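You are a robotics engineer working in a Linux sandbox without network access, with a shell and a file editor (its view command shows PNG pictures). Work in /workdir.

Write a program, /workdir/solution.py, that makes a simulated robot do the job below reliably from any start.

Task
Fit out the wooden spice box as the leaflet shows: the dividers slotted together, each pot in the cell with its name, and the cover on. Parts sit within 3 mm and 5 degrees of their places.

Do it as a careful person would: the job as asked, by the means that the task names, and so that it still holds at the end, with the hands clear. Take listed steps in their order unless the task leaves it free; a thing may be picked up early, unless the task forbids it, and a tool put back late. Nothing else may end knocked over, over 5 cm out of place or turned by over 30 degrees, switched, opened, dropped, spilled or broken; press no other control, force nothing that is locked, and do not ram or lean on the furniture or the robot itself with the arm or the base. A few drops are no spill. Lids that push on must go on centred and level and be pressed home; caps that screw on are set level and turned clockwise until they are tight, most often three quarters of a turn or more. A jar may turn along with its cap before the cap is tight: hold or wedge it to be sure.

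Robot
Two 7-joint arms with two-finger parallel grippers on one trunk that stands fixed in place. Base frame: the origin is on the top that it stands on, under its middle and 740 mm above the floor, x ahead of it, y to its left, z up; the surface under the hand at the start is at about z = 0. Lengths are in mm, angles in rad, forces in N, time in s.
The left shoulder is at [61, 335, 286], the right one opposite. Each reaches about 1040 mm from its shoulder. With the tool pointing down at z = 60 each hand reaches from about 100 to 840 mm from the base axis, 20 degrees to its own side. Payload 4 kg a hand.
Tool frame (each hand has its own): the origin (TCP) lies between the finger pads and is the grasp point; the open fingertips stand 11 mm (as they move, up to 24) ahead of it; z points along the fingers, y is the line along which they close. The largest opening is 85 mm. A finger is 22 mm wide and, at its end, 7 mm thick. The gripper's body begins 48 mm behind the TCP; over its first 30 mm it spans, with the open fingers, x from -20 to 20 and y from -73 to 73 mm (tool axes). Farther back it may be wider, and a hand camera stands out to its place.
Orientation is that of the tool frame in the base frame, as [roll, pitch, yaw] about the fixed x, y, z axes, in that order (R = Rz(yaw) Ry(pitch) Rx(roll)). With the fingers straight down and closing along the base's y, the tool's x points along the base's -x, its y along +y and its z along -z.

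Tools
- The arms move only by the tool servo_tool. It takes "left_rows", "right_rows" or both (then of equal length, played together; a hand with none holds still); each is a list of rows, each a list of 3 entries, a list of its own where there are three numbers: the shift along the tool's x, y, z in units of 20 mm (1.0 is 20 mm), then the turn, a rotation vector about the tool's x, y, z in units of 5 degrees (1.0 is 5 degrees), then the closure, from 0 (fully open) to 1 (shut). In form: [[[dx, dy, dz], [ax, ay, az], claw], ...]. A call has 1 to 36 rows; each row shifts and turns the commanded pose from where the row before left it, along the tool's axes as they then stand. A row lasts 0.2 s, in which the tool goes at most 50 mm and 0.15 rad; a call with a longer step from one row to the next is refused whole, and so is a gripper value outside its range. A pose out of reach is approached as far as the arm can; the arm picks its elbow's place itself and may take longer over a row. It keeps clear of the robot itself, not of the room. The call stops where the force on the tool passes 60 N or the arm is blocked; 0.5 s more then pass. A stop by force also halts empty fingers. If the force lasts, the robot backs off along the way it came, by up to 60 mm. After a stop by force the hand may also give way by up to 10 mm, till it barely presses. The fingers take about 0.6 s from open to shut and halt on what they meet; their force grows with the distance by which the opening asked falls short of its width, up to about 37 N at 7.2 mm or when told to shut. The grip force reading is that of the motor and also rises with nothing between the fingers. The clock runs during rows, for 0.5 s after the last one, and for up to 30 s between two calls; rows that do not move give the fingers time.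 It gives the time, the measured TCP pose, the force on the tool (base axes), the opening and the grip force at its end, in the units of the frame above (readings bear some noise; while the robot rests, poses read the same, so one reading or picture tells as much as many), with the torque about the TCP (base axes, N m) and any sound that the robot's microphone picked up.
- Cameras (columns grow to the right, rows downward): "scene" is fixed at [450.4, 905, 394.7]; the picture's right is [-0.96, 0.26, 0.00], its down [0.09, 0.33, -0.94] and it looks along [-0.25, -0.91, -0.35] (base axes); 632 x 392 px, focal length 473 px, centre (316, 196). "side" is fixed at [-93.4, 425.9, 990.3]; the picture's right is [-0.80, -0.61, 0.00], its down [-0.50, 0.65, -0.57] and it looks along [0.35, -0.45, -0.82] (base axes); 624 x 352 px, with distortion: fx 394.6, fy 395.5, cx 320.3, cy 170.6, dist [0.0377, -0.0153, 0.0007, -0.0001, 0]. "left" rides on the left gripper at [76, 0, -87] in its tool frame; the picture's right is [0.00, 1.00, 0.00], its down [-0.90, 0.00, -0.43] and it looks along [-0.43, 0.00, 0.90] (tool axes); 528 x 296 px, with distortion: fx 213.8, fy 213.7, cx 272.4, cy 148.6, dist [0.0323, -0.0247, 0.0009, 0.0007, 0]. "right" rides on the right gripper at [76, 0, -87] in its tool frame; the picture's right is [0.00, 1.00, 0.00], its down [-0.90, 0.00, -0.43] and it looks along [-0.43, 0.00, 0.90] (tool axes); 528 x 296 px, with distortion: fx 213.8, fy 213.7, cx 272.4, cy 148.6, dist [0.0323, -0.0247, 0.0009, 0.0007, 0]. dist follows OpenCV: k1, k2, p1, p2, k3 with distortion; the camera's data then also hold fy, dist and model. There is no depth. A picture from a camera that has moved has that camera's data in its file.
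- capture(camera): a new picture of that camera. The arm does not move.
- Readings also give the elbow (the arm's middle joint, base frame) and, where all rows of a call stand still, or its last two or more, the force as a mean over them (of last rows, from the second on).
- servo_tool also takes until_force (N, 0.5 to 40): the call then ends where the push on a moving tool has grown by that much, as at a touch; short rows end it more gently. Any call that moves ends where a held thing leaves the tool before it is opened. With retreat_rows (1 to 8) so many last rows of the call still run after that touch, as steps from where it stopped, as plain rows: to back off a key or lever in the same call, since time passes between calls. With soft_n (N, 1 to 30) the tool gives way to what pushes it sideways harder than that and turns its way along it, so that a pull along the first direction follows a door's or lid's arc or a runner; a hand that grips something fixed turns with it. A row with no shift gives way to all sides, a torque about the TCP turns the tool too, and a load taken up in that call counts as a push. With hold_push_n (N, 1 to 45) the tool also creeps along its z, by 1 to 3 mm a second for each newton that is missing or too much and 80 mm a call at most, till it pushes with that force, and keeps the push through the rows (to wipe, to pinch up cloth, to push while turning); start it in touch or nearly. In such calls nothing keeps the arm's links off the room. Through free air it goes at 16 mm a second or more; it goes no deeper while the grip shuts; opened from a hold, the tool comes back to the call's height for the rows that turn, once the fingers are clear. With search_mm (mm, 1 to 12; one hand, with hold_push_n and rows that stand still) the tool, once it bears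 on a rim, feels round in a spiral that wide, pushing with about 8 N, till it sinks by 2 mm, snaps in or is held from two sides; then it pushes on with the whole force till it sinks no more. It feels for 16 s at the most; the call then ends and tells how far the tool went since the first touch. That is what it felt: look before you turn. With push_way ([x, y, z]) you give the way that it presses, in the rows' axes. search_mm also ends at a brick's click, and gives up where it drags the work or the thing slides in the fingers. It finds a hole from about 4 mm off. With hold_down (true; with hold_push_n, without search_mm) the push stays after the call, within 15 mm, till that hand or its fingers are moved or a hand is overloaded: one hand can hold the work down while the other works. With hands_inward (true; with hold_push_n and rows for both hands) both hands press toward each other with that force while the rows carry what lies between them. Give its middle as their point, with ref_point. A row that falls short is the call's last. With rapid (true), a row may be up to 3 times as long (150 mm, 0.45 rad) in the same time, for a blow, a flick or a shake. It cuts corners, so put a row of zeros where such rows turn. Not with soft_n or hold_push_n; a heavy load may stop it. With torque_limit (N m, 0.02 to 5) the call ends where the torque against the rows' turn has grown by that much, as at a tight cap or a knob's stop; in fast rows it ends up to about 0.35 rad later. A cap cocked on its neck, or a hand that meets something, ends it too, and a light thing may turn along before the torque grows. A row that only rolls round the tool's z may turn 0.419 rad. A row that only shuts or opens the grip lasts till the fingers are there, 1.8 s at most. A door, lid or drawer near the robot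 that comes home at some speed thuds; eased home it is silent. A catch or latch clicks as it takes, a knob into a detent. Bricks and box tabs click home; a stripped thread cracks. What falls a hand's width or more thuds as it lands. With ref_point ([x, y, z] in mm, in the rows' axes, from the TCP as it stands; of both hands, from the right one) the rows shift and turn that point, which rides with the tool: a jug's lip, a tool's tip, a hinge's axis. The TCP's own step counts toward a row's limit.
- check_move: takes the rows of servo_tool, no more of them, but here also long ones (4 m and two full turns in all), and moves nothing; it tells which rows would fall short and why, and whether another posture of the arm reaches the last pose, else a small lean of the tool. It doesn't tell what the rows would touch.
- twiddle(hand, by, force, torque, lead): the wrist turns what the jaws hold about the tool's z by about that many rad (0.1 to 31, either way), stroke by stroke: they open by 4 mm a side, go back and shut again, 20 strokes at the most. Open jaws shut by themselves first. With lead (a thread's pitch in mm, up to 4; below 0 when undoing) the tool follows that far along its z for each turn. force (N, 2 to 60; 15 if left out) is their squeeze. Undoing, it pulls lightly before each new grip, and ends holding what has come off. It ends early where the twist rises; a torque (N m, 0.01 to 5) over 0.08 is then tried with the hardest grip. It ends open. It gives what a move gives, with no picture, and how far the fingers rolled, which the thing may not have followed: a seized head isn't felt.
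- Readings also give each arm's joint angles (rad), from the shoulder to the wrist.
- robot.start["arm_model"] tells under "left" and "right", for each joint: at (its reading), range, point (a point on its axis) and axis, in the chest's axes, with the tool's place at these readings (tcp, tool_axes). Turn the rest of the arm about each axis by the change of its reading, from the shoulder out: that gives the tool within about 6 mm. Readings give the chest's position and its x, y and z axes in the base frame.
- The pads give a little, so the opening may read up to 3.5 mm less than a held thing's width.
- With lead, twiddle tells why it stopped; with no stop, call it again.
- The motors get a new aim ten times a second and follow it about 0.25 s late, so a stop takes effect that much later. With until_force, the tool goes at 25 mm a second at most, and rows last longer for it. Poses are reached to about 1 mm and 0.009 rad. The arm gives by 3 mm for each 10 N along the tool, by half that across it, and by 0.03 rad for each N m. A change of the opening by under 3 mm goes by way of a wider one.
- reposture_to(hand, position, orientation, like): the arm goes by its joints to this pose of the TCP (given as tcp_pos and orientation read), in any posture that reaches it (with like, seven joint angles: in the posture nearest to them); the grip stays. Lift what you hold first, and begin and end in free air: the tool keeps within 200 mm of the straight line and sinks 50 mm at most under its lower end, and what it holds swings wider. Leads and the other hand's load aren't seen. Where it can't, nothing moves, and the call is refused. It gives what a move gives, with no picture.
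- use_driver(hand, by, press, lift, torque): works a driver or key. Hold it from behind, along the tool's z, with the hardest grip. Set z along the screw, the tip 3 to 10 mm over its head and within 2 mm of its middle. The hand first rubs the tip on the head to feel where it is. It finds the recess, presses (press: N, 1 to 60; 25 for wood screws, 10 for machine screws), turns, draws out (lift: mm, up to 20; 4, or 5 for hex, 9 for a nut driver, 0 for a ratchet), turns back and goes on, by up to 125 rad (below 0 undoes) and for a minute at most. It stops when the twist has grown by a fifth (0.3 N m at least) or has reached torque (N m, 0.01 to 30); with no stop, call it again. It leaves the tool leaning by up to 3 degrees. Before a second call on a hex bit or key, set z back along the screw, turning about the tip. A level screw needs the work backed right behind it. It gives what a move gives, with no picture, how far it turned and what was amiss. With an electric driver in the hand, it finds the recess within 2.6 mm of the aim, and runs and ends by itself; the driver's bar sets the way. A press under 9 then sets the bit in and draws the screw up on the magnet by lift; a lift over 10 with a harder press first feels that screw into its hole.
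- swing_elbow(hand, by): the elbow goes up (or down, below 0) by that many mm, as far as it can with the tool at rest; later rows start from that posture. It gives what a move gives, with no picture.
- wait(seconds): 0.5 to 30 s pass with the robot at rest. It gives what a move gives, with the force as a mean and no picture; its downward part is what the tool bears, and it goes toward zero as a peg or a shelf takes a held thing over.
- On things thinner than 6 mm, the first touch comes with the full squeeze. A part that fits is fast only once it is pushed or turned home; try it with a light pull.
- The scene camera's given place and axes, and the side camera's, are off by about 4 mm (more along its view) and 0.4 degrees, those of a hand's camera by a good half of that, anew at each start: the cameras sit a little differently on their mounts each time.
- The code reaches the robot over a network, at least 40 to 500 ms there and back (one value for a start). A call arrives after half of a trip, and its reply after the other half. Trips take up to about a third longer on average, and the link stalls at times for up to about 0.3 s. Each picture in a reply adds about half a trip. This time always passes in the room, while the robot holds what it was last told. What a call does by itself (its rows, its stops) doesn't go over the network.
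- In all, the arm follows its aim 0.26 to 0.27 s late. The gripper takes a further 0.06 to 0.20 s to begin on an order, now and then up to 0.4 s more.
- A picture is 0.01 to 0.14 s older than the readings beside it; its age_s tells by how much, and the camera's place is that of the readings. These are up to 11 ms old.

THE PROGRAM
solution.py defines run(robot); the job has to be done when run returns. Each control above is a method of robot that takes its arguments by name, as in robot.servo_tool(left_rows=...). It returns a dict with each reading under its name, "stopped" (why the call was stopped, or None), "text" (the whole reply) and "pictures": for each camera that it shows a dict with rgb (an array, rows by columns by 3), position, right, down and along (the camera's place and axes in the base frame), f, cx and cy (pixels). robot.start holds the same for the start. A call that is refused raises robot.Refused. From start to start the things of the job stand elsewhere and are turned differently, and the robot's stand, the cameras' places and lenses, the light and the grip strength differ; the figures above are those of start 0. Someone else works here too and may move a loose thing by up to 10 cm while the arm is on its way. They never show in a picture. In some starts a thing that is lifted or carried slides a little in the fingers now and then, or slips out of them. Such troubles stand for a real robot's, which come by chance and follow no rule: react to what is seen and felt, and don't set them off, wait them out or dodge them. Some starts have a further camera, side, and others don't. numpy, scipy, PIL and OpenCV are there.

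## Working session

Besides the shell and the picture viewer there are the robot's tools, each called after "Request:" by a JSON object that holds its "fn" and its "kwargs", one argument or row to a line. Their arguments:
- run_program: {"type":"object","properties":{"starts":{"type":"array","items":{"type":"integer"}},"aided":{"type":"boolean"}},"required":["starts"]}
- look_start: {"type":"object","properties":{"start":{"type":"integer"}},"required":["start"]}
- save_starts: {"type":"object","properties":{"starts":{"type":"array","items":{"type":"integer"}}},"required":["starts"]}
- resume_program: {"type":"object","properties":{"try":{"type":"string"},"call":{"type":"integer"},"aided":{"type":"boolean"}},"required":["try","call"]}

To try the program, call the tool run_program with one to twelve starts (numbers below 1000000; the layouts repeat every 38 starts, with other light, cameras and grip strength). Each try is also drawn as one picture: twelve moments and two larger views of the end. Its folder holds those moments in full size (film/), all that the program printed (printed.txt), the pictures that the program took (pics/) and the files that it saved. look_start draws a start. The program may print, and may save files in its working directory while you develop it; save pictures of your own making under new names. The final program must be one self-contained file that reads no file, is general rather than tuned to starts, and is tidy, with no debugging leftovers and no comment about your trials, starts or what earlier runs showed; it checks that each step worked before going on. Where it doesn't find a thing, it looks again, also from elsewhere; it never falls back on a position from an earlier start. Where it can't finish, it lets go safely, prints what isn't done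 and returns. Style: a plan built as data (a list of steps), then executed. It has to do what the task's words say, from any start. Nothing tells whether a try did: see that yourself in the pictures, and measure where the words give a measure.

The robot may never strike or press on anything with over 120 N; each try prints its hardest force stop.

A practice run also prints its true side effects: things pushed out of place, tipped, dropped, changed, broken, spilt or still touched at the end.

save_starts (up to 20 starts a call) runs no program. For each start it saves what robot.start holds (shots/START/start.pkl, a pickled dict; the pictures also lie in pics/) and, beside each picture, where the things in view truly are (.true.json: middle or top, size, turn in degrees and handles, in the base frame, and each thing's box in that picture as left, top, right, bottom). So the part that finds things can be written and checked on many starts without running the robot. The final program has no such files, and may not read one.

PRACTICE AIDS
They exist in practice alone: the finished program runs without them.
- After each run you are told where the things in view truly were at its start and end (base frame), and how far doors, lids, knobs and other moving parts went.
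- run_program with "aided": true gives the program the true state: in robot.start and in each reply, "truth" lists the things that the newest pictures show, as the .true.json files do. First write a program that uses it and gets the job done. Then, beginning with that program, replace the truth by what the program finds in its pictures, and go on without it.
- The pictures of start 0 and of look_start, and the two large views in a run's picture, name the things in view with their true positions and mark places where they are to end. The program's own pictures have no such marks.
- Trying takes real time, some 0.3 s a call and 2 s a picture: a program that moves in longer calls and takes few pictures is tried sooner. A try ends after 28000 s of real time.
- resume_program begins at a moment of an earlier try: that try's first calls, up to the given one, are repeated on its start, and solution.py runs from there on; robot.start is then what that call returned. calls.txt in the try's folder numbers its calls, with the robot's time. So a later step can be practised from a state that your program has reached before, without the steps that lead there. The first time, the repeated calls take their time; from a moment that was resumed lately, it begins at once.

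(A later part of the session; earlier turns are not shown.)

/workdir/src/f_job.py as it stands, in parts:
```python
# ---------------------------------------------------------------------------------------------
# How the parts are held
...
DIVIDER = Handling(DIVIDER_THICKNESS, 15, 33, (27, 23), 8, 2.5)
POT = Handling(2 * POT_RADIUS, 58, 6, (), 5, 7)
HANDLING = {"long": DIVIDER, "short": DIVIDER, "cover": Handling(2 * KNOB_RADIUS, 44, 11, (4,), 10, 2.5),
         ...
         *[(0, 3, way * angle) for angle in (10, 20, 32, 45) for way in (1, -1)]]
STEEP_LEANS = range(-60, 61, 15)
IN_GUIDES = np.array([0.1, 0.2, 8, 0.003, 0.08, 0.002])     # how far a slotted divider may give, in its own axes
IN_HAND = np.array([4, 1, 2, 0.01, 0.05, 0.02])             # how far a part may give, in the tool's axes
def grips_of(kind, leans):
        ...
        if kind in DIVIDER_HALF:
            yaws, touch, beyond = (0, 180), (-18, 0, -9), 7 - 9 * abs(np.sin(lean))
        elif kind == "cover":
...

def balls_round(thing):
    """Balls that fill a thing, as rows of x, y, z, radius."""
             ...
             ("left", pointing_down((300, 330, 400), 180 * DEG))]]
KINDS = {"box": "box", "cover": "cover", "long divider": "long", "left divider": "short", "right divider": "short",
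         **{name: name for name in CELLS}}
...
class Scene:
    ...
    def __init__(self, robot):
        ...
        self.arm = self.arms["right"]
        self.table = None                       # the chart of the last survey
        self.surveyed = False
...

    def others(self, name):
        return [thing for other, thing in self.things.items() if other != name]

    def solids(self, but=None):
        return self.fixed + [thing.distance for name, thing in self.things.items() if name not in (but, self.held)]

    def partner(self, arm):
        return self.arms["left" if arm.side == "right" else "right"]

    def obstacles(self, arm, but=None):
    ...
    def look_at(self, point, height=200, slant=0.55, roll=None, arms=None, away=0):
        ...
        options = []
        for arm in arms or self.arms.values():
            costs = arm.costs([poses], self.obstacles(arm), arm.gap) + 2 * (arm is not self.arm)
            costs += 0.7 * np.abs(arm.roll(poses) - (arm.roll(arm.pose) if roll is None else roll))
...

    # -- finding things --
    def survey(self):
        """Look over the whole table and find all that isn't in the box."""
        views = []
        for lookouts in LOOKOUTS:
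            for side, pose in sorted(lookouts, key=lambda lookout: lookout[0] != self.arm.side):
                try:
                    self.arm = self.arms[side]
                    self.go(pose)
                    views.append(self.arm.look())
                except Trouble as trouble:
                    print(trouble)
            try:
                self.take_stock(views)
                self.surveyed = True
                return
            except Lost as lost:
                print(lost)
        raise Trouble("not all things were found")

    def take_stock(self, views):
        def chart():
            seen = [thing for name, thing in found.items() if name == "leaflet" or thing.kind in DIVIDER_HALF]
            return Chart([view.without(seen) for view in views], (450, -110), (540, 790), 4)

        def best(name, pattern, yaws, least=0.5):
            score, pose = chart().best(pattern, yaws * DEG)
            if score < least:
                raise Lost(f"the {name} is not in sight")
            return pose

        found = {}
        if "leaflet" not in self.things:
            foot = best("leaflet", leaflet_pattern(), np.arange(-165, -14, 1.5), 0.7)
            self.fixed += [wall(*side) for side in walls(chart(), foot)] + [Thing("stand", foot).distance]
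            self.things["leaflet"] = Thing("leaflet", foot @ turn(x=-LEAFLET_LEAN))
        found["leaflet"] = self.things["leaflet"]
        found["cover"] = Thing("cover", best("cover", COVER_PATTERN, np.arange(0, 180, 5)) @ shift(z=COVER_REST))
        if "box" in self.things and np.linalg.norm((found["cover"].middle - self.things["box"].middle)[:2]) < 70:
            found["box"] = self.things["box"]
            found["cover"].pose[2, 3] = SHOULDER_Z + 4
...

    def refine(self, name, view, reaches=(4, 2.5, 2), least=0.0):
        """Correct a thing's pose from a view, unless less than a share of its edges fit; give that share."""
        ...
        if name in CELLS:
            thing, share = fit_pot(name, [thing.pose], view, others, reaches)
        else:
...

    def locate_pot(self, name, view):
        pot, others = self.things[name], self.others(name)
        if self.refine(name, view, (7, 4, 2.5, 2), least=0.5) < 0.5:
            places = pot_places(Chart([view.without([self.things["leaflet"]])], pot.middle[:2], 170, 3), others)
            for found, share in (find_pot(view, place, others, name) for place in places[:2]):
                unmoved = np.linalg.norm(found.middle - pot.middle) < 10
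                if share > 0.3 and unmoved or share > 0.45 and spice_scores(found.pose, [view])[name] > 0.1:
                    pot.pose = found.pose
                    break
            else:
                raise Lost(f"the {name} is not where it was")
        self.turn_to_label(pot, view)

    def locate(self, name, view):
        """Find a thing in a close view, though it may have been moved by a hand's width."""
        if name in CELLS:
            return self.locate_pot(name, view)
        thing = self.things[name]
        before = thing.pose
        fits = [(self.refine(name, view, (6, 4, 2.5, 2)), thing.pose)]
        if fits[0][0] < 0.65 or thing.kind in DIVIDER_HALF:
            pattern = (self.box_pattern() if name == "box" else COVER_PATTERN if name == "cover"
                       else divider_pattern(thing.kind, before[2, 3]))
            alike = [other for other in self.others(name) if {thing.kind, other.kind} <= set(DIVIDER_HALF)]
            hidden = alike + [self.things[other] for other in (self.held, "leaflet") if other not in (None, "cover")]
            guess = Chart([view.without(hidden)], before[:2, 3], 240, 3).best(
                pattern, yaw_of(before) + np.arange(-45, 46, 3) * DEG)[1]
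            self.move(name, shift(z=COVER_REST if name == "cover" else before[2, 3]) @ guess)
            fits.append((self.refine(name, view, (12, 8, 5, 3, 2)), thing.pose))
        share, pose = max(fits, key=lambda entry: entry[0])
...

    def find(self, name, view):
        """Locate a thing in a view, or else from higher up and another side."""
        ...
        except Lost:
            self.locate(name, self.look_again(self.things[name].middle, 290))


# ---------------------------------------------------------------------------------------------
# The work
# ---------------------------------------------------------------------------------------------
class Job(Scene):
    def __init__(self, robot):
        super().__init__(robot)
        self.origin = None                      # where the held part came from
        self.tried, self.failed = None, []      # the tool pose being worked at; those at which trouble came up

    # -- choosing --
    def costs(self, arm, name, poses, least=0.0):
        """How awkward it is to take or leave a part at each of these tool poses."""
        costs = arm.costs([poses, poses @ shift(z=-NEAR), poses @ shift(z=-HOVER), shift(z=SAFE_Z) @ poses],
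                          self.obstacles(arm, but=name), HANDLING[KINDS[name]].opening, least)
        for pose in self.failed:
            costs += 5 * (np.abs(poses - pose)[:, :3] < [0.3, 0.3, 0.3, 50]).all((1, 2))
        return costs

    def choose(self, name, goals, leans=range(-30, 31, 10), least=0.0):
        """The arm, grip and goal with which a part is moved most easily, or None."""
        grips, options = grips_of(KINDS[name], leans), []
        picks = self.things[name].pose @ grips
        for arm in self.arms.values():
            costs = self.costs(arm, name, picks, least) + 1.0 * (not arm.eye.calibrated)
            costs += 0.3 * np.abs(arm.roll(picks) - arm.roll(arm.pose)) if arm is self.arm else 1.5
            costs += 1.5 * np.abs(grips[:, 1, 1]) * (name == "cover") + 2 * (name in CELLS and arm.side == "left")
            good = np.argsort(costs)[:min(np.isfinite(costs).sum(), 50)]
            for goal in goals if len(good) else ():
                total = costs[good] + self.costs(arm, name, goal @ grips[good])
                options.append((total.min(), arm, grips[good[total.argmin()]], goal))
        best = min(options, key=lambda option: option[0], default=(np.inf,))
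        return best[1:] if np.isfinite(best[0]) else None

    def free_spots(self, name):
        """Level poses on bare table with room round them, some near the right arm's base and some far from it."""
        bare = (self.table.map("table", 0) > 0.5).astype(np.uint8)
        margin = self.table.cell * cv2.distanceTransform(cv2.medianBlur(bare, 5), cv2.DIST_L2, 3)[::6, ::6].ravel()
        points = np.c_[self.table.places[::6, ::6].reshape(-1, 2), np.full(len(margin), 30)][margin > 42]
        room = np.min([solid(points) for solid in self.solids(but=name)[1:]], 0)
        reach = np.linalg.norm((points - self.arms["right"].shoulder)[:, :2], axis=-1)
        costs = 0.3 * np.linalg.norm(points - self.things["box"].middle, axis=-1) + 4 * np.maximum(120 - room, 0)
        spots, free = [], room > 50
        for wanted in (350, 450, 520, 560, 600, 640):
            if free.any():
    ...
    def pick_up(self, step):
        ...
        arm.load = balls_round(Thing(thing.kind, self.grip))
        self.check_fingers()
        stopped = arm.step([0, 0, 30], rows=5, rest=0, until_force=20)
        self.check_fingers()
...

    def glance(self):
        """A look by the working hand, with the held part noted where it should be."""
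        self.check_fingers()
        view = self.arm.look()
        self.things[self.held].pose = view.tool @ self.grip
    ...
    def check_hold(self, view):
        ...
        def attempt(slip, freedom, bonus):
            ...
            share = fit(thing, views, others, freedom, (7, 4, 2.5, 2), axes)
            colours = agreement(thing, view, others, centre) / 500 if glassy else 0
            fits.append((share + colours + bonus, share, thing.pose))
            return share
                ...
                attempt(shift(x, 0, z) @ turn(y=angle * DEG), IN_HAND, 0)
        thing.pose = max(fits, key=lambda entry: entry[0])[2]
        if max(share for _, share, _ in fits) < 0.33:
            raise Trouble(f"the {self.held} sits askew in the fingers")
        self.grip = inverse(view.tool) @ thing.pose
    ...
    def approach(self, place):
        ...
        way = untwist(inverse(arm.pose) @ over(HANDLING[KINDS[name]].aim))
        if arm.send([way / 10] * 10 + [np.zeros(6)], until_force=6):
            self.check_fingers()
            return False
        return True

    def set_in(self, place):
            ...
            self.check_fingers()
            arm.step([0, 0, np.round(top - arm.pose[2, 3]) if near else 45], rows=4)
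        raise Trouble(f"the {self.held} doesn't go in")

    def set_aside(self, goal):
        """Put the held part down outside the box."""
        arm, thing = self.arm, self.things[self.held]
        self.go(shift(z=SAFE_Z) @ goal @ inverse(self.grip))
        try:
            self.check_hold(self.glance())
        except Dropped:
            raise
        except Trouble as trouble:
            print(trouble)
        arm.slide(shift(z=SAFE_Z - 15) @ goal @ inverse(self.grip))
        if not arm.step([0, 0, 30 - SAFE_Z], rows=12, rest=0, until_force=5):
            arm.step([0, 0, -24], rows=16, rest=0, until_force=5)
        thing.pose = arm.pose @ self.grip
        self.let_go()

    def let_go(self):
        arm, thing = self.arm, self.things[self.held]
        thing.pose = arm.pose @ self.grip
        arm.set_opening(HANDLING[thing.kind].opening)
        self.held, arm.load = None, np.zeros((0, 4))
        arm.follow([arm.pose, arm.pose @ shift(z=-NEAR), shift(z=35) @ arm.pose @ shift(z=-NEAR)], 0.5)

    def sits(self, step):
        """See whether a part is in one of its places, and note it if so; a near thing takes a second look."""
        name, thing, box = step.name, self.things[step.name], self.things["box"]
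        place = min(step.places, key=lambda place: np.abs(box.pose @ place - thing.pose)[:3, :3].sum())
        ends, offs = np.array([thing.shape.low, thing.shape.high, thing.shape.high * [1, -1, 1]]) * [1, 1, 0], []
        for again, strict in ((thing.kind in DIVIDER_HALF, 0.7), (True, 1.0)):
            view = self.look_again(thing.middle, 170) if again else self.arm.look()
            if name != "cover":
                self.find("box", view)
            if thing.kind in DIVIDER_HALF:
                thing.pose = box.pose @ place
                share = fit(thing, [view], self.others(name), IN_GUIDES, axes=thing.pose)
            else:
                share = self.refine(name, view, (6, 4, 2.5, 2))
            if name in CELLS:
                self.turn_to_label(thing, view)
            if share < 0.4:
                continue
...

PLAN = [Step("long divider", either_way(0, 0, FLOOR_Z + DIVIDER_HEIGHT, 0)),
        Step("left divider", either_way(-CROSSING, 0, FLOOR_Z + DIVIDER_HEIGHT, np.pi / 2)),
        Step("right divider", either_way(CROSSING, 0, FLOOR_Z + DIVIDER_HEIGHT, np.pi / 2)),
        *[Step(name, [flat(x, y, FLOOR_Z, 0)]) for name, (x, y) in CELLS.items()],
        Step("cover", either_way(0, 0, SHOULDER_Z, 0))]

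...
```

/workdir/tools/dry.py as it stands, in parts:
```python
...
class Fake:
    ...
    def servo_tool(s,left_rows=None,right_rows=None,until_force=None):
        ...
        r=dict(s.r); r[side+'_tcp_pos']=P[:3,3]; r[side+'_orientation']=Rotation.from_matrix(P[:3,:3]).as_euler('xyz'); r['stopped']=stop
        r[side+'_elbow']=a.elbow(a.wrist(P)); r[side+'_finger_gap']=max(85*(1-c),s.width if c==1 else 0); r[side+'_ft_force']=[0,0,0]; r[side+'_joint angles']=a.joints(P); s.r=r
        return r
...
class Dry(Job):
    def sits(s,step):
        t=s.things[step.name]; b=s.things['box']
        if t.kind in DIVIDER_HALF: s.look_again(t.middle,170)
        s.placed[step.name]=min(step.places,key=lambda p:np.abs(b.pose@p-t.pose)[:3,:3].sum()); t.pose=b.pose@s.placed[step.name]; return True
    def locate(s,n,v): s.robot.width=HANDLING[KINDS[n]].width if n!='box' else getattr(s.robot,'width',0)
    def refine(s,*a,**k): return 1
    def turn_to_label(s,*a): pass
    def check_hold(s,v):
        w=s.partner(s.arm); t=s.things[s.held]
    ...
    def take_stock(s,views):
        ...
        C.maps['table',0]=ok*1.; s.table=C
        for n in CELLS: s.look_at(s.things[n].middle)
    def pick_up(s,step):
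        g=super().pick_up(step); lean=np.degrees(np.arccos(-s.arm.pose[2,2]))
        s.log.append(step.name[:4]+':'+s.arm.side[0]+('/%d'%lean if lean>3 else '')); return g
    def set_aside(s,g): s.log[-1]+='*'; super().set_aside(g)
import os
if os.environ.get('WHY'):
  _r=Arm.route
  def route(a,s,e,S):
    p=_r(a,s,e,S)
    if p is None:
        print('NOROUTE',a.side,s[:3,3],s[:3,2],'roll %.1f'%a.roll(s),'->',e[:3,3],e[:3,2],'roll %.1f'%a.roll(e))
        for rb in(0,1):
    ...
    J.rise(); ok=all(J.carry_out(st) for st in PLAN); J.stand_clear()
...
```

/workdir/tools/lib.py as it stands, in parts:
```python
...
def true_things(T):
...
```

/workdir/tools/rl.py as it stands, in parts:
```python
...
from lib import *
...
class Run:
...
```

```bash
cd /workdir/tools; cat > /tmp/e2.py <<'EOF'
import sys; sys.path.insert(0,'/workdir/tools')
from ed import *
F='f_job.py'
rep(F,'''POT = Handling(''','''EDGEWISE = DIVIDER._replace(width=DIVIDER_HEIGHT, opening=34)
POT = Handling(''')
rep(F,'''STEEP_LEANS = range(-60, 61, 15)
''','''EASY_LEANS, STEEP_LEANS, ALL_LEANS = range(-30, 31, 10), range(-60, 61, 15), range(-150, 151, 15)
''')
rep(F,'(0, 180), (-18, 0, -9), 7','(0, 180), (-18, 0, DIVIDER_HEIGHT / 2 - 9), 7')
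rep(F,'''def balls_round(thing):''','''def edge_grips(kind):
    """Tool poses just short of a lying divider's long edges, toward one end, which leaves room for a second hand."""
    return np.array([shift(end * x) @ turn(x=face * 90 * DEG) @ turn(z=yaw * DEG) @ shift(z=-5 - fingertip(DIVIDER_HEIGHT))
                     for x, end, face, yaw in grid(np.arange(36, DIVIDER_HALF[kind] - 10, 14), (-1, 1), (-1, 1), (0, 180))])


END_GRIPS = np.array([flat(0, 0, POT_HEIGHT / 2, yaw * DEG) @ turn(y=90 * DEG) @ turn(z=side * 90 * DEG)
                      @ shift(z=-8 - fingertip(POT_HEIGHT)) for yaw, side in grid(range(0, 360, 15), (-1, 1))])


def handling_of(kind, grip):
    return EDGEWISE if kind in DIVIDER_HALF and abs(grip[2, 1]) > 0.9 else HANDLING[kind]


def balls_round(thing):''')
rep(F,'''KINDS = {''','''TABLE = (450, -110), (540, 790), 4              # the middle, half size and cell of a chart of all within reach
KINDS = {''')
between(F,'        self.table = None ','    def others(','''        self.table = None                       # the chart of the survey
        self.fixed = [capsule([0, 0, 0], [0, 0, 40], 70), capsule([0, 0, 80], [-200, 0, 900], 45)]
        self.fixed += [capsule(arm.shoulder * [1, 1, 0], arm.shoulder, 52) for arm in self.arms.values()]

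''')
between(F,'    def solids(self, but=None):','    def partner(','''    def solids(self, but=None):
        """The floor and all that stands on it; only for a divider may the fingers go lower than the boards."""
        return [wall([0, 0, -1], 0 if KINDS.get(but) in DIVIDER_HALF else -BOARD_Z), *self.fixed,
                *[thing.distance for name, thing in self.things.items() if name not in (but, self.held)]]

''')
between(F,'    # -- finding things --','    def refine(self','''    # -- finding things --
    def look_out(self, lookouts):
        views = []
        for side, pose in sorted(lookouts, key=lambda lookout: lookout[0] != self.arm.side):
            try:
                self.arm = self.arms[side]
                self.go(pose)
                views.append(self.arm.look())
            except Trouble as trouble:
                print(trouble)
        return views

    def survey(self):
        """Look over the whole table and find all things."""
        views = []
        for lookouts in LOOKOUTS:
            views += self.look_out(lookouts)
            try:
                return self.take_stock(views)
            except Lost as lost:
                print(lost)
        raise Trouble("not all things were found")

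    def take_stock(self, views):
        def best(name, pattern, yaws, z=0.0, least=0.5):
            score, pose = Chart(rest, *TABLE).best(pattern, yaws * DEG, shift(z=z))
            if score < least:
                raise Lost(name)
            return pose

        def note(name, *sought):
            self.things[name] = Thing(KINDS[name], best(name, *sought))
            return [view.beside([self.things[name]]) for view in rest]

        rest = views
        if "leaflet" not in self.things:
            foot = best("leaflet", leaflet_pattern(), np.arange(-165, -14, 1.5), least=0.7)
            self.fixed += [wall(*side) for side in walls(Chart(views, *TABLE), foot)] + [Thing("stand", foot).distance]
            self.things["leaflet"] = Thing("leaflet", foot @ turn(x=-LEAFLET_LEAN))
        rest = [view.beside([self.things["leaflet"]]) for view in views]
        rest = note("cover", PATTERNS["cover"], np.arange(0, 180, 5), COVER_REST)
        rest = note("box", EMPTY_BOX, np.arange(0, 360, 6))
        for name, kind in KINDS.items():
            if kind in DIVIDER_HALF:
                rest = note(name, PATTERNS[kind], np.arange(0, 180, 3), RACK_Z)
        table = Chart(rest, *TABLE)
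        self.take_stock_of_pots(views, table)
        self.table = table

    def take_stock_of_pots(self, views, table):
        """Look closely at the likely places till all pots are found, and name them by colour and label."""
        known = [thing for name, thing in self.things.items() if name not in CELLS]
        places = pot_places(table, known)
        places = places[np.min([solid(np.c_[places, np.full(len(places), 40)]) for solid in self.fixed], 0) > 15]
        pots, close = [], []
        for place in places[:len(CELLS) + 3]:
            if len(pots) == len(CELLS) or any(np.linalg.norm(pot.middle[:2] - place) < 35 for pot in pots):
                continue
            view = self.look_at(np.r_[place, 30])
            found = [(*find_pot([view], place, known + pots), view)]
            if found[0][0] < 0.6:
                view = self.look_again(np.r_[place, 30])
                found.append((*find_pot([view], place, known + pots), view))
            share, pose, view = best_of(found)
            if share > 0.42:
                pots.append(Thing("salt", pose))
                close.append(view)
        if len(pots) < len(CELLS):
            raise Lost("last pot")
        labels = [[read_label(name, pot.pose, view) for name in CELLS] for pot, view in zip(pots, close)]
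        scores = [np.log(np.array([*spice_scores(pot.pose, views + close).values()]) + 0.02)
                  + 8 * np.maximum([clearness for clearness, _ in row], LEGIBLE) for pot, row in zip(pots, labels)]
        for name, row in zip(CELLS, linear_sum_assignment(np.transpose(scores), maximize=True)[1]):
            clearness, pose = labels[row][list(CELLS).index(name)]
            self.things[name] = Thing(name, pose if clearness > LEGIBLE else pots[row].pose)

''')
rep(F,'thing, share = fit_pot(name, [thing.pose], view, others, reaches)','share, thing.pose = fit_pot(name, [thing.pose], [view], others, reaches)')
between(F,'    def locate_pot(','    def find(self','''    def locate_pot(self, name, view):
        pot, others = self.things[name], self.others(name)
        if self.refine(name, view, (7, 4, 2.5, 2), least=0.5) >= 0.5:
            return
        for place in pot_places(Chart([view.beside(others)], pot.middle[:2], 170, 3), others)[:2]:
            share, pose = find_pot([view], place, others, name)
            unmoved = np.linalg.norm(Thing(name, pose).middle - pot.middle) < 10
            if share > 0.3 and unmoved or share > 0.45 and spice_scores(pose, [view])[name] > 0.1:
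                return self.move(name, pose)
        raise Lost(name)

    def locate(self, name, view):
        """Find a thing in a close view, though it may have been shifted by a hand's width."""
        if name in CELLS:
            return self.locate_pot(name, view)
        thing = self.things[name]
        before, (slope, roll) = thing.pose, slope_and_roll(thing.pose)
        fits = [(self.refine(name, view, (6, 4, 2.5, 2)), thing.pose)]
        if fits[0][0] < 0.65 or thing.kind in DIVIDER_HALF:
            chart, yaws = Chart([view.beside(self.others(name))], before[:2, 3], 240, 3), np.arange(-45, 46, 3) * DEG
            guess = chart.best(PATTERNS[thing.kind], yaw_of(before) + yaws, shift(z=before[2, 3]) @ slope)[1]
            self.move(name, guess @ roll)
            fits.append((self.refine(name, view, (12, 8, 5, 3, 2)), thing.pose))
        share, pose = best_of(fits)
        self.move(name, pose if share > 0.45 else before)
        if share <= 0.45:
            raise Lost(name)

''')
rep(F,'''self.look_again(self.things[name].middle, 290))
''','''self.look_again(self.things[name].middle, 290))

    def search(self, name, place):
        """Look at a place from three sides for a thing that may lie anyhow; say whether it is there."""
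        thing, others, point = self.things[name], self.others(name), np.r_[place, 20]
        views, arms = [], self.arms.values() if name == "box" else None
        for roll in np.copysign(1.1, self.arm.roll(self.arm.pose)) * np.array([1, 0, -1]):
            views.append(self.look_at(point, 220, roll=roll, arms=arms, away=80 * bool(views)))
            arms = [self.arm]
        chart = Chart([view.beside(others) for view in views], place, 240, 3)
        if name in CELLS:
            fits = [find_pot(views, place, others, name, (24, 35, 46, 58, 80))
                    for place in pot_places(chart, rises=(0, 25, 50))[:3]]
            fits = [(share, pose) for share, pose in fits if spice_scores(pose, views)[name] > 0.05]
        else:
            fits = [fit_fallen(thing.kind, fallen_poses(thing, chart)[:3], views, others)]
        share, pose = best_of(fits or [(0.0, None)])
        if share > 0.45:
            self.move(name, pose)
        return share > 0.45

    def seek(self, name):
        """Look for a thing that has fallen or gone: round its last place, and then all over the table."""
        thing, views = self.things[name], []
        if self.search(name, thing.middle[:2]):
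            return
        for lookouts in LOOKOUTS:
            views += [view.beside(self.others(name)) for view in self.look_out(lookouts)]
            chart = Chart(views, *TABLE)
            places = pot_places(chart)[:3] if name in CELLS else [fallen_poses(thing, chart)[0][:2, 3]]
            if any(self.search(name, place) for place in places):
                return
        raise Trouble(f"the {name} is nowhere to be seen")
''')
between(F,'class Job(Scene):','    def glance(self','''class Job(Scene):
    def __init__(self, robot):
        super().__init__(robot)
        self.origin = self.handling = None      # where the held part came from, and how it is held
        self.lost = []                          # the names of things that have to be looked for
        self.tried, self.failed = None, []      # the tool pose being worked at; those at which trouble came up

    # -- choosing --
    def costs(self, arm, name, poses, handling, least=0.0):
        """How awkward it is to take or leave a part at each of these tool poses."""
        costs = arm.costs([poses, poses @ shift(z=-NEAR), poses @ shift(z=-HOVER), shift(z=SAFE_Z) @ poses],
                          self.obstacles(arm, but=name), handling.opening, least)
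        for pose in self.failed:
            costs += 5 * (np.abs(poses - pose)[:, :3] < [0.3, 0.3, 0.3, 50]).all((1, 2))
        return costs

    def choose(self, name, grips, goals, least):
        """The arm, grip and goal with which a part is moved most easily, or None."""
        picks, handling, options = self.things[name].pose @ grips, handling_of(KINDS[name], grips[0]), []
        for arm in self.arms.values():
            costs = self.costs(arm, name, picks, handling, least) + 1.0 * (not arm.eye.calibrated)
            costs += 0.3 * np.abs(arm.roll(picks) - arm.roll(arm.pose)) if arm is self.arm else 1.5
            costs += 1.5 * np.abs(grips[:, 1, 1]) * (name == "cover") + 2 * (name in CELLS and arm.side == "left")
            good = np.argsort(costs)[:min(np.isfinite(costs).sum(), 50)]
            for goal in goals if len(good) else ():
                total = costs[good] + self.costs(arm, name, goal @ grips[good], handling)
                options.append((-total.min(), arm, grips[good[total.argmin()]], goal))
        best = best_of(options or [(-np.inf,)])
        return best[1:] if np.isfinite(best[0]) else None

    def free_spots(self, name, arm):
        """Level poses on bare table with room for a part, some near an arm's base and some far from it."""
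        bare, size = (self.table.map("table", 0) > 0.5).astype(np.uint8), self.things[name].shape.high[0]
        margin = self.table.cell * cv2.distanceTransform(cv2.medianBlur(bare, 5), cv2.DIST_L2, 3)[::6, ::6].ravel()
        points = np.c_[self.table.places[::6, ::6].reshape(-1, 2), np.full(len(margin), 30)][margin > size + 17]
        room = np.min([solid(points) for solid in self.solids(but=name)[1:]], 0) - size
        reach = np.linalg.norm((points - arm.shoulder)[:, :2], axis=-1)
        costs = 0.3 * np.linalg.norm(points - self.things["box"].middle, axis=-1) + 4 * np.maximum(95 - room, 0)
        spots, free = [], room > 25
        for wanted in (350, 450, 520, 560, 600, 640):
            if free.any():
                spots.append(points[free][(costs + 3 * np.abs(reach - wanted))[free].argmin()])
                free &= np.linalg.norm(points - spots[-1], axis=-1) > 90
        return [flat(*spot[:2], 0, yaw * DEG) for spot in spots for yaw in range(0, 360, 15)]

    def lying_spots(self, name, spots):
        """Poses in which a pot lies at one of these spots and can then be stood up at one of them."""
        arm, grips = self.arms["right"], grips_of(name, STEEP_LEANS)
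        grips = grips[np.abs(grips[:, 1, 1]) > 0.99]
        standing = np.min([self.costs(arm, name, spot @ grips, POT) for spot in spots], 0)
        lying = [spot @ shift(z=POT_RADIUS) @ turn(y=90 * DEG) @ shift(z=-POT_HEIGHT / 2) for spot in spots]
        costs = np.array([(standing + self.costs(arm, name, pose @ grips, POT)).min() for pose in lying])
        return [pose for pose, cost in zip(lying, costs) if cost < costs.min() + 3]

    def plan(self, step):
        """Arm, grip and goal for a step.

        A pot that can't go straight in is first stood or laid on the table; a lying divider is only lifted.
        """
        name, thing = step.name, self.things[step.name]
        goals = [self.things["box"].pose @ place for place in step.places]
        for least in (0, -6):                   # where there is no other way, a finger may brush past a neighbour
            choice = self.choose(name, grips_of(thing.kind, EASY_LEANS), goals, least)
            if choice is None and thing.kind in DIVIDER_HALF:
                choice = self.choose(name, edge_grips(thing.kind), [thing.pose], least)
            if choice is None and name in CELLS:
                spots = self.free_spots(name, self.arms["right"])
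                choice = (self.choose(name, grips_of(name, STEEP_LEANS), spots, least)
                          or self.choose(name, np.r_[grips_of(name, ALL_LEANS), END_GRIPS],
                                         self.lying_spots(name, spots), least))
            if choice:
                return choice
        raise Trouble(f"no hand can move the {name}")

    def plan_hand_over(self, step):
        """The pose in which a divider is best held out to the other hand, and that hand's grip and goal."""
        giver, taker, options = self.arm, self.partner(self.arm), []
        holds = OFFERS @ inverse(self.grip)
        holding = giver.costs([holds, holds @ shift(z=-HOVER)], self.solids(), giver.gap) + 0.01 * OFFERS[:, 2, 3]
        for grip, place in itertools.product(grips_of(KINDS[step.name], (0, -20, 20)), step.places):
            if np.linalg.norm(grip[0, 3] - inverse(self.grip)[0, 3]) > 45:
                takes, goal = OFFERS @ grip, self.things["box"].pose @ place
                apart = (giver.wrist(holds) - taker.wrist(takes)) @ unit(giver.shoulder - taker.shoulder)
                total = (holding + taker.costs([takes, takes @ shift(z=-HOVER)], self.solids(), giver.gap)
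                         + self.costs(taker, step.name, goal @ grip[None], DIVIDER) + np.where(apart > 300, 0, np.inf))
                options.append((-total.min(), OFFERS[total.argmin()], grip, goal))
        if np.isinf(best_of(options)[0]):
            raise Trouble(f"the {step.name} can't be handed over")
        return best_of(options)[1:]

    def resting_place(self):
        """Where the held part is best put down the way it was taken: on bare table, or where it came from."""
        taken = Thing(KINDS[self.held], self.origin)
        level = shift(*-taken.middle[:2], -taken.corners[..., 2].min()) @ taken.pose
        goals = np.array([taken.pose] + [spot @ level for spot in self.free_spots(self.held, self.arm)])
        costs = self.costs(self.arm, self.held, goals @ inverse(self.grip), self.handling)
        costs[0] += 20 * (self.held != "cover")
        return goals[costs.argmin()]

    # -- picking up --
    def hover(self, step):
        """Bring a hand to where it sees a step's part and can go straight on to grip it; give grip and goal."""
        thing = self.things[step.name]
        for looks in range(6):
            arm, grip, goal = self.plan(step)
            self.handling, self.tried = handling_of(thing.kind, grip), thing.pose @ grip
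            if looks and arm is self.arm and arm.at(self.tried @ shift(z=-HOVER), 25, 20 * DEG):
                return grip, goal
            for self.arm in (self.partner(arm), arm) if self.handling is EDGEWISE else (arm,):
                self.calibrate()
            arm.opening = self.handling.opening
            self.go(self.tried @ shift(z=-HOVER))
            self.find(step.name, arm.look())
        raise Trouble(f"no steady grip on the {step.name} was found")

    def pick_up(self, step):
        """Take a step's part; give the pose where it is to go."""
        name, thing, (grip, goal) = step.name, self.things[step.name], self.hover(step)
        arm = self.arm
        arm.slide(thing.pose @ grip @ shift(z=-NEAR))
        view = arm.look()
        for _ in range(3):
            if self.refine(name, view) < 0.3:
                raise Trouble(f"the {name} has moved")
            error = untwist(inverse(view.tool) @ thing.pose @ grip)
            if np.linalg.norm(error[:3]) < 2.2 and np.linalg.norm(error[3:5]) < 3 * DEG:
                break
            if arm.feel(error, 8):
                raise Trouble(f"the fingers met something at the {name}")
            view = arm.look()
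        self.origin, self.grip = thing.pose, inverse(view.tool) @ thing.pose
        if self.handling is EDGEWISE:
            self.straddle()
        if self.handling is EDGEWISE or name in CELLS:
            self.grip = shift(y=-carry(self.grip, (thing.shape.low + thing.shape.high) / 2)[1]) @ self.grip
        self.placed.pop(name, None)
        self.take(name)
        if arm.step([0, 0, 30], rows=5, rest=0, until_force=20):
            raise Trouble(f"the {name} doesn't come up freely")
        return goal

    def straddle(self):
        """Feel down past a lying divider's edges, and stop just off what it lies on."""
        arm, before = self.arm, self.arm.pose
        if arm.send([np.r_[0, 0, 1, 0, 0, 0]] * 12, until_force=4):
            arm.send([np.r_[0, 0, -1, 0, 0, 0], np.zeros(6)])
        self.grip = inverse(arm.pose) @ before @ self.grip

    def take(self, name):
        arm = self.arm
        self.held, arm.width, arm.load = name, self.handling.width, balls_round(Thing(KINDS[name], self.grip))
        arm.set_opening(0)

    def hand_over(self, step):
        """Pass a divider that is held by its edges to the other hand, which takes it upright; give its goal."""
        giver, taker, thing = self.arm, self.partner(self.arm), self.things[step.name]
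        offer, grip, goal = self.plan_hand_over(step)
        self.go(offer @ inverse(self.grip))
        thing.pose, taker.opening = giver.pose @ self.grip, 30
        self.travel(taker, thing.pose @ grip @ shift(z=-HOVER))
        self.check_hold(self.glance())
        taker.slide(thing.pose @ grip @ shift(z=-NEAR))
        if not taker.feel(untwist(inverse(taker.pose) @ thing.pose @ grip), 5):
            taker.set_opening(0)
        if not taker.holds(DIVIDER.width):
            taker.set_opening(30)
            taker.slide(taker.pose @ shift(z=-HOVER))
            raise Trouble(f"the {taker.side} hand didn't get the {step.name}")
        giver.release(45)
        giver.slide(giver.pose @ shift(z=-HOVER))
        self.arm, self.handling, self.grip = taker, DIVIDER, inverse(grip)
        thing.pose, self.origin = taker.pose @ self.grip, shift(*self.origin[:2, 3], RACK_Z)
        self.take(step.name)
        return goal

''')
rep(F,'''        self.check_fingers()
        view = self.arm.look()''','''        view = self.arm.look()''')
rep(F,'''            colours = agreement(thing, view, others, centre) / 500 if glassy else 0
            fits.append((share + colours + bonus, share, thing.pose))''','''            worth = merit(thing, share, views, others, centre) / 500 if glassy else share
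            fits.append((worth + bonus, share, thing.pose))''')
rep(F,'''        thing.pose = max(fits, key=lambda entry: entry[0])[2]
        if max(share for _, share, _ in fits) < 0.33:
''','''        thing.pose = best_of(fits)[2]
        clearness, pose = read_label(self.held, thing.pose, view) if glassy else (0.0, None)
        if clearness > LEGIBLE:
            thing.pose = shift(*(thing.pose - pose)[:3, 3]) @ pose
        elif max(share for _, share, _ in fits) < 0.33:
''')
rep(F,'''        if arm.send([way / 10] * 10 + [np.zeros(6)], until_force=6):
            self.check_fingers()
            return False
        return True
''','''        return not arm.send([way / 10] * 10 + [np.zeros(6)], until_force=6)
''')
rep(F,'''            self.check_fingers()
            arm.step([0, 0, np.round(top''','''            arm.step([0, 0, np.round(top''')
between(F,'    def set_aside(self','# -----------------------------------------------------------------------------','''    def set_aside(self, goal):
        """Put the held part down outside the box, or where the hand is if it doesn't get there."""
        arm = self.arm
        try:
            self.go(shift(z=SAFE_Z) @ goal @ inverse(self.grip))
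            self.check_hold(self.glance())
            arm.slide(shift(z=SAFE_Z - 15) @ goal @ inverse(self.grip))
        except Trouble as trouble:
            print(trouble)
        height = (arm.pose @ self.grip - goal)[2, 3]
        if not arm.step([0, 0, 15 - height], rows=int(height / 6) + 1 if height < 200 else 34, rest=0, until_force=5):
            arm.step([0, 0, -30], rows=20, rest=0, until_force=5)
        self.let_go()

    def let_go(self):
        arm = self.arm
        self.things[self.held].pose, self.held = arm.pose @ self.grip, None
        arm.release(self.handling.opening)
        arm.follow([arm.pose, arm.pose @ shift(z=-NEAR), shift(z=35) @ arm.pose @ shift(z=-NEAR)], 0.5)

    def sits(self, step):
        """See whether a part is in one of its places, and note it if so; a near thing takes a second look."""
        name, thing, box = step.name, self.things[step.name], self.things["box"]
        place = min(step.places, key=lambda place: np.abs(box.pose @ place - thing.pose)[:3, :3].sum())
        ends, offs = np.array([thing.shape.low, thing.shape.high, thing.shape.high * [1, -1, 1]]) * [1, 1, 0], []
        seen_before = name in self.placed
        for second, strict in enumerate(np.array([0.7, 1.0]) * (1.25 if seen_before else 1)):
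            view = (self.look_again(thing.middle, 170) if second or thing.kind in DIVIDER_HALF
                    else self.look_at(thing.middle, 170) if seen_before else self.arm.look())
            if name != "cover":
                self.find("box", view)
            if thing.kind in DIVIDER_HALF:
                thing.pose = box.pose @ place
                share = fit(thing, [view], self.others(name), IN_GUIDES, axes=thing.pose)
            else:
                share = self.refine(name, view, (6, 4, 2.5, 2))
            if share < 0.4 or name in CELLS and read_label(name, thing.pose, view)[0] < LEGIBLE:
                continue
            offs.append(untwist(inverse(box.pose @ place) @ thing.pose))
            off = twist(np.mean(offs, 0))
            if (np.hypot(*off[:2, 3]) < (4 if name == "cover" else 2.1 * strict)
                    and abs(yaw_of(off)) < 3.2 * DEG * strict and np.abs(carry(off, ends)[:, 2]).max() < 2.5):
                self.placed[name] = place @ off if name in CELLS else place
                return True
        self.placed.pop(name, None)
        return False

    def put(self, step):
        """One try at a step; say whether the part is in its place after it."""
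        if self.table is None:
            self.survey()
        while self.lost:
            self.seek(self.lost[-1])
            self.lost.pop()
        if step.name in self.placed:
            return self.sits(step)
        goal = self.pick_up(step)
        if self.handling is EDGEWISE:
            goal = self.hand_over(step)
        place = inverse(self.things["box"].pose) @ goal
        if not any(np.allclose(place, other, atol=1e-3) for other in step.places):
            self.set_aside(goal)
            return False
        self.set_in(place)
        return self.sits(step)

    # -- when things go wrong --
    def recover(self):
        """Go up, and put down what is still in the hand."""
        arm = self.arm
        arm.step([0, 0, 0], rest=0)
        arm.step([0, 0, np.clip(SAFE_Z + 40 - arm.pose[2, 3], 0, 60)], rows=6)
        if self.held:
            self.set_aside(self.resting_place())

    def note_drop(self):
        """The held part is gone, and is likely to lie under the hand."""
        arm = self.arm
        print(f"the {self.held} is not between the fingers")
        self.things[self.held].pose = shift(*(arm.pose @ self.grip - self.origin)[:2, 3]) @ self.origin
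        self.lost.append(self.held)
        self.held = arm.load = arm.width = None
        arm.opening = self.handling.opening

    def attempt(self, action, *details):
        """Do something, and note what goes wrong."""
        try:
            return action(*details)
        except Dropped:
            self.note_drop()
        except (Trouble, self.robot.Refused) as trouble:
            print(trouble)
            if isinstance(trouble, Lost):
                self.lost.append(trouble.name)
            elif self.tried is not None:
                self.failed.append(self.tried)

    def carry_out(self, step, tries=10):
        """Do a step, starting afresh after trouble; say whether it is done."""
        for count in range(1, tries + 1):
            if not self.held and self.attempt(self.put, step):
                return True
            self.attempt(self.recover)
            if count % 3 == 0 and self.table and step.name not in self.lost:
                self.lost.append(step.name)
        return False

    def stand_clear(self):
        for arm in (self.partner(self.arm), self.arm):
            self.attempt(self.park, arm)


''')
rep(F,'FLOOR_Z + DIVIDER_HEIGHT','SLOT_Z',3)
rep(F,'''PLAN = [Step("long''','''POTS = [Step(name, [flat(x, y, FLOOR_Z, 0)]) for name, (x, y) in CELLS.items()]
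PLAN = [Step("long''')
rep(F,'''        *[Step(name, [flat(x, y, FLOOR_Z, 0)]) for name, (x, y) in CELLS.items()],
''','''        *POTS,
        *POTS,                                  # a part that is in already is only looked over, unless it has moved
''')
rep(F,'''def handling_of(''','''OFFERS = np.array([flat(x, y, z, yaw * DEG) @ turn(x=roll * DEG) for x, y, z, yaw, roll in grid(
    (240, 320, 400), (-120, 0, 120), (170, 250, 330), (-40, -20, 0, 20, 40, 140, 160, 180, 200, 220), (-45, 45))])


def handling_of(''')
EOF
python3 /tmp/e2.py; cd ..; grep -n "check_fingers\|RACK_TOP\|without(\|surveyed\|turn_to_label\|COVER_PATTERN\|key=lambda entry" src/*.py
```

```text
src/a_head.py:138:    return max(entries, key=lambda entry: entry[0])
src/d_search.py:138:                                       key=lambda entry: -entry[0])]
```

```bash
cd /workdir/tools; sed -i 's/P=P@shift(z=26)/P=P@shift(z=13)/' lib.py
python3 - <<'EOF'
s=open('rl.py').read()
s=s.replace("return {k:Thing(kind,P.copy()) for","return {k:Thing(kind,P@shift(z=-12.8*(kind in DIVIDER_HALF and os.path.basename(s.dir)<'020'))) for").replace("import glob","import glob,os")
open('rl.py','w').write(s)
s=open('dry.py').read()
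s=s.replace("        if t.kind in DIVIDER_HALF: s.look_again(t.middle,170)\n","        if t.kind in DIVIDER_HALF: s.look_again(t.middle,170)\n        if step.name in s.placed: s.look_at(t.middle,170)\n").replace("    def turn_to_label(s,*a): pass\n","")
open('dry.py','w').write(s)
EOF
cat > s1.py <<'EOF'
"""survey regression on recorded lookouts"""
from rl import *
import time,types
class Stop(Exception): pass
for name in sys.argv[1:]:
    R=Run(name); ns=[]
    for n in R.pics:
        if R.snap(n)['who'][-1] in('survey','look_out') and not R.snap(n)['things']: ns.append(n)
    V=[R.view(n) for n in ns[:5]]; T=R.start['truth']; T=T['things'] if isinstance(T,dict) else T
    for n in ns[:5]:
        for t in R.truth(n):
            if t['name'] not in [x['name'] for x in T] or 'short' in t['name']: T=T+[t]
    J=Job(types.SimpleNamespace(start=R.start)); out=[]
    def pots(views,table):
        known=[t for k,t in J.things.items()]; P=pot_places(table,known); P=P[np.min([so(np.c_[P,np.full(len(P),40)]) for so in J.fixed],0)>15]
        tp=np.array([t['centre'][:2] for t in T if t['name'].endswith(' pot')]); D=np.linalg.norm(P[:,None]-tp,axis=-1).min(1); out.append('pots '+' '.join('%d'%d for d in D))
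    J.take_stock_of_pots=pots; t0=time.time()
    try: J.take_stock(V)
    except Lost as e: out.append(str(e))
    TT=true_things(T)
    for k,t in J.things.items():
        if k=='leaflet': continue
        q=min([x for x in TT if x.kind==t.kind],key=lambda x:np.linalg.norm(x.middle-t.middle)); m=2 if k=='box' else 1
        out.append('%s %.0f/%.0f'%(k[:4],np.linalg.norm((q.middle-t.middle)[:2]),wrap((yaw_of(q.pose)-yaw_of(t.pose))*2/m)*m/2/DEG))
    print(name,len(V),' | '.join(out),'%.0fs'%(time.time()-t0),flush=True)
EOF
python3 s1.py $(cd ../runs; ls -d 019* 018*)
```

```text
018_start13 5 pots 3 7 2 5 5 6 | cove 6/2 | box 5/0 | long 5/1 | left 8/-5 | righ 2/7 15s
018_start19 5 pots 5 3 5 7 6 3 703 | cove 10/1 | box 1/0 | long 4/3 | left 1/3 | righ 2/6 13s
019_start1 5 pots 3 5 1 3 2 3 552 754 604 683 399 347 381 394 361 355 412 433 466 1034 340 906 335 | cove 7/-2 | box 4/2 | long 2/0 | left 7/-6 | righ 2/-6 11s
019_start12 5 pots 5 5 3 10 13 4 725 432 597 378 461 452 404 475 391 445 626 463 443 493 388 374 939 | cove 3/2 | box 6/-3 | long 4/0 | left 4/-6 | righ 4/-6 13s
019_start14 5 pots 3 5 6 5 2 3 676 | cove 8/-3 | box 2/2 | long 2/-2 | left 1/-8 | righ 4/-8 12s
019_start20 5 pots 5 5 7 2 5 10 361 589 | cove 10/-1 | box 3/2 | long 3/-1 | left 2/-4 | righ 5/2 12s
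019_start3 5 pots 5 5 4 3 4 4 899 | cove 5/1 | box 3/-2 | long 7/0 | left 4/-6 | righ 4/6 12s
019_start30 5 pots 4 19 11 5 11 5 411 423 974 | cove 5/-8 | box 4/2 | long 4/0 | left 5/-3 | righ 1/3 13s
019_start32 5 pots 4 3 6 4 5 4 824 | cove 7/-1 | box 4/3 | long 1/-3 | left 3/-6 | righ 2/3 12s
019_start33 5 pots 7 2 8 5 7 5 377 599 949 1146 | cove 8/0 | box 5/2 | long 3/-1 | left 2/-1 | righ 2/-1 12s
019_start34 5 pots 4 6 2 2 6 2 768 586 640 695 445 423 463 482 497 441 521 400 412 1010 984 376 369 901 | cove 3/-2 | box 4/3 | long 4/-1 | left 5/-4 | righ 5/-4 11s
019_start37 5 pots 5 6 10 5 6 13 452 576 | cove 1/-2 | box 2/1 | long 2/-1 | left 4/-1 | righ 5/-1 13s
019_start8 5 pots 4 4 5 5 12 10 386 889 528 | cove 1/-3 | box 3/-3 | long 4/1 | left 3/-5 | righ 5/1 12s
019_start9 5 pots 4 3 7 6 7 6 857 | cove 10/-4 | box 5/0 | long 4/2 | left 5/-4 | righ 3/5 15s
```

```bash
cd /workdir/tools; python3 - <<'EOF'
s=open('dry.py').read()
s=s.replace("max(85*(1-c),s.width if c==1 else 0)","max(85*(1-c),(a.width or 4) if c==1 else 0)")
s=s.replace("    def locate(s,n,v): s.robot.width=HANDLING[KINDS[n]].width if n!='box' else getattr(s.robot,'width',0)\n","    def locate(s,n,v): pass\n")
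s=s.replace("        for n in CELLS: s.look_at(s.things[n].middle)\n","""        for n in CELLS: s.look_at(s.things[n].middle)
    def put(s,step):
        t=s.things.get(step.name)
        if os.environ.get('LIE') and t and t.kind in DIVIDER_HALF and not hasattr(t,'fell') or os.environ.get('LIE') and not t and not s.survey() and s.put(step)*0:
            t.fell=1
            for _ in range(99):
                p=t.middle+s.rng.uniform(0,1)*(s.things['box'].middle-t.middle)+s.rng.normal(0,40,3); q=Thing(t.kind,flat(*p[:2],2,s.rng.uniform(0,6.3))@turn(x=s.rng.choice([-1,1])*np.pi/2))
                if min(so(q.corners.reshape(-1,3)).min() for so in s.solids(step.name)[1:])>12: break
            t.pose=q.pose
        return step.name in s.placed and t is None or super().put(step)
    def hand_over(s,step):
        g=super().hand_over(step); s.log[-1]+='>%s@%s'%(s.arm.side[0],s.arm.pose[:3,3].round(-1).astype(int).tolist()); return g
""")
s=s.replace("for st in PLAN)","for st in PLAN[:3 if os.environ.get('LIE') else 99])")
open('dry.py','w').write(s)
EOF
cat dryv.sh; python3 dry.py 0 4 13 & LIE=1 python3 dry.py 0 1 2 3 4 5; wait
```

```text
cd /workdir/tools; export OMP_NUM_THREADS=1; o=${1:-0}; (python3 -W ignore dry.py $(seq $o 2 $((o+37))) > ../tmp/d0.txt 2>&1 & python3 -W ignore dry.py $(seq $((o+1)) 2 $((o+37))) > ../tmp/d1.txt 2>&1; wait)
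cat ../tmp/d0.txt ../tmp/d1.txt | grep -v '^[0-9]* OK' | sort | uniq -c | cut -c1-200; echo OK: $(cat ../tmp/d?.txt | grep -c '^[0-9]* OK')
0 OK long:l>r@[420, -10, 180](279,0.69,0.70) left:r>l@[380, 10, 180](279,0.63,0.54) righ:l>r@[380, -130, 180](279,0.80,0.54) | 314s 113 calls 40 pics cpu 8
0 OK long:l(279,0.80,0.54) left:l(359,0.67,0.70) righ:l(279,0.84,0.54) turm:r chil:r card:r salt:r must:l/9 cumi:l cove:l | 413s 171 calls 78 pics cpu 11
1 OK long:l>r@[420, -10, 180](279,0.71,0.70) left:r>l@[420, 10, 180](279,0.68,0.70) righ:l>r@[380, -130, 180](279,0.69,0.70) | 292s 111 calls 40 pics cpu 9
2 OK long:r>l@[420, 10, 180](279,0.76,0.54) left:l>r@[380, -130, 180](279,0.70,0.70) righ:r>l@[420, 10, 180](279,0.70,0.70) | 288s 111 calls 40 pics cpu 8
3 OK long:r>l@[380, 130, 180](279,0.70,0.70) left:r>l@[420, 10, 180](279,0.69,0.70) righ:r>l@[380, 130, 180](279,0.69,0.70) | 327s 116 calls 40 pics cpu 17
4 OK long:r(279,0.77,0.54) left:r(279,0.76,0.54) righ:r(279,0.84,0.54) turm:r/19 chil:r* chil:r/30* chil:r card:r* card:r/59 salt:r/30 must:r cumi:r cove:r | 493s 204 calls 86 pics cpu 44
the left divider can't be handed over
the left divider can't be handed over
4 OK long:r>l@[210, -110, 270](279,0.63,0.70) left:r*(279,0.70,0.70) left:r*(279,0.70,0.70) left:l>r@[380, -130, 180](279,0.68,0.70) righ:r>l@[210, -110, 270](219,0.68,0.54) | 374s 144 calls 48 pics cpu 14
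no hand can move the long divider
no hand can move the long divider
no hand can move the long divider
13 OK long:r/30(279,0.68,0.70) left:r/30(279,0.71,0.70) righ:l/9(279,0.64,0.70) turm:l chil:r card:r/10 salt:r/14* salt:r/45* salt:r must:r cumi:r/29 cove:r | 503s 200 calls 86 pics cpu 24/workdir/tools/dry.py:67: RuntimeWarning: invalid value encountered in arccos
  g=super().pick_up(step); lean=np.degrees(np.arccos(-s.arm.pose[2,2]))
Traceback (most recent call last):
  File "/workdir/tools/dry.py", line 84, in <module>
    J.rise(); ok=all(J.carry_out(st) for st in PLAN[:3 if os.environ.get('LIE') else 99]); J.stand_clear()
                 ~~~^^^^^^^^^^^^^^^^^^^^^^^^^^^^^^^^^^^^^^^^^^^^^^^^^^^^^^^^^^^^^^^^^^^^^
  File "/workdir/tools/dry.py", line 84, in <genexpr>
    J.rise(); ok=all(J.carry_out(st) for st in PLAN[:3 if os.environ.get('LIE') else 99]); J.stand_clear()
                     ~~~~~~~~~~~^^^^
  File "/workdir/src/f_job.py", line 761, in carry_out
    if not self.held and self.attempt(self.put, step):
                         ~~~~~~~~~~~~^^^^^^^^^^^^^^^^
  File "/workdir/src/f_job.py", line 748, in attempt
    return action(*details)
  File "/workdir/tools/dry.py", line 63, in put
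    return step.name in s.placed and t is None or super().put(step)
                                                  ~~~~~~~~~~~^^^^^^
  File "/workdir/src/f_job.py", line 713, in put
    self.seek(self.lost[-1])
    ~~~~~~~~~^^^^^^^^^^^^^^^
  File "/workdir/src/f_job.py", line 359, in seek
    if self.search(name, thing.middle[:2]):
       ~~~~~~~~~~~^^^^^^^^^^^^^^^^^^^^^^^^
  File "/workdir/src/f_job.py", line 344, in search
    chart = Chart([view.beside(others) for view in views], place, 240, 3)
                   ^^^^^^^^^^^
AttributeError: 'types.SimpleNamespace' object has no attribute 'beside'
```

```bash
cd /workdir/tools; cat > /tmp/e3.py <<'EOF'
import sys; sys.path.insert(0,'/workdir/tools')
from ed import *
F='f_job.py'
rep(F,'def choose(self, name, grips, goals, least):','def choose(self, name, grips, goals, least, arms=None):')
rep(F,'''        for arm in self.arms.values():
            costs = self.costs(arm, name, picks''','''        for arm in arms or self.arms.values():
            costs = self.costs(arm, name, picks''')
rep(F,'''        goals = [self.things["box"].pose @ place for place in step.places]
''','''        grips, goals = grips_of(thing.kind, EASY_LEANS), self.things["box"].pose @ step.places
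''')
rep(F,'''grips_of(thing.kind, EASY_LEANS), goals, least)
            if choice is None and thing.kind in DIVIDER_HALF:
                choice = self.choose(name, edge_grips(thing.kind), [thing.pose], least)
''','''grips, goals, least)
            if choice is None and thing.kind in DIVIDER_HALF:
                givers = [self.partner(arm) for arm in self.arms.values()
                          if np.isfinite(self.costs(arm, name, goals[0] @ grips, DIVIDER)).any()]
                choice = (self.choose(name, edge_grips(thing.kind), [thing.pose], least, givers)
                          or self.choose(name, edge_grips(thing.kind), [thing.pose], least))
''')
rep(F,'''        goals = np.array([taken.pose] + [spot @ level for spot in self.free_spots(self.held, self.arm)])
        costs = self.costs(self.arm, self.held, goals @ inverse(self.grip), self.handling)
''','''        arms = self.arms.values() if self.handling is EDGEWISE else [self.arm]
        goals = np.array([taken.pose] + [spot @ level for arm in arms for spot in self.free_spots(self.held, arm)])
        costs = sum(self.costs(arm, self.held, goals @ inverse(self.grip), self.handling).clip(0, np.inf if arm is self.arm else 15)
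                    for arm in arms)
''')
EOF
python3 /tmp/e3.py; python3 - <<'EOF'
s=open('dry.py').read()
s=s.replace("    def hand_over(s,step):","    def seek(s,n):\n        t=s.things[n]; print('   seek',n,pv(t.pose),[(k,int(so(t.corners.reshape(-1,3)).min())) for k,so in enumerate(s.solids(n)) if so(t.corners.reshape(-1,3)).min()<90])\n    def hand_over(s,step):")
open('dry.py','w').write(s)
EOF
LIE=1 ./dryv.sh; cat ../tmp/d?.txt | grep -c '\*'; cat ../tmp/d?.txt | grep  '\*' | cut -c1-200
```

```text
5
4 OK long:r(279,0.77,0.54) left:r(279,0.76,0.54) righ:r(279,0.84,0.54) turm:r/19 chil:r* chil:r/30* chil:r card:r* card:r/30* card:r salt:r/30 must:r cumi:r cove:r | 501s 204 calls 84 pics cpu 29
6 OK long:l(279,0.74,0.54) left:l(279,0.83,0.54) righ:l(279,0.83,0.54) turm:l chil:r card:r* card:r/30* card:r salt:r/9 must:r/16 cumi:r cove:r | 462s 188 calls 80 pics cpu 17
12 OK long:l(279,0.83,0.54) left:l(279,0.83,0.54) righ:l(279,0.83,0.54) turm:r/9 chil:r card:r salt:r/18 must:r* must:r/30* must:r cumi:r cove:r | 440s 186 calls 80 pics cpu 24
13 OK long:r/29(279,0.68,0.70) left:r/30(279,0.71,0.70) righ:l/9(279,0.64,0.70) turm:l chil:r card:r/10 salt:r/15* salt:r/45* salt:r must:r cumi:r/30 cove:r | 483s 189 calls 80 pics cpu 13
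27 OK long:l/10(279,0.84,0.54) left:r/10(279,0.70,0.70) righ:l(279,0.65,0.70) turm:r chil:r/29* chil:r/29* chil:r card:r/9 salt:r must:r/9 cumi:r/29 cove:r | 476s 190 calls 80 pics cpu 22bash: ./dryv.sh: Permission denied
```

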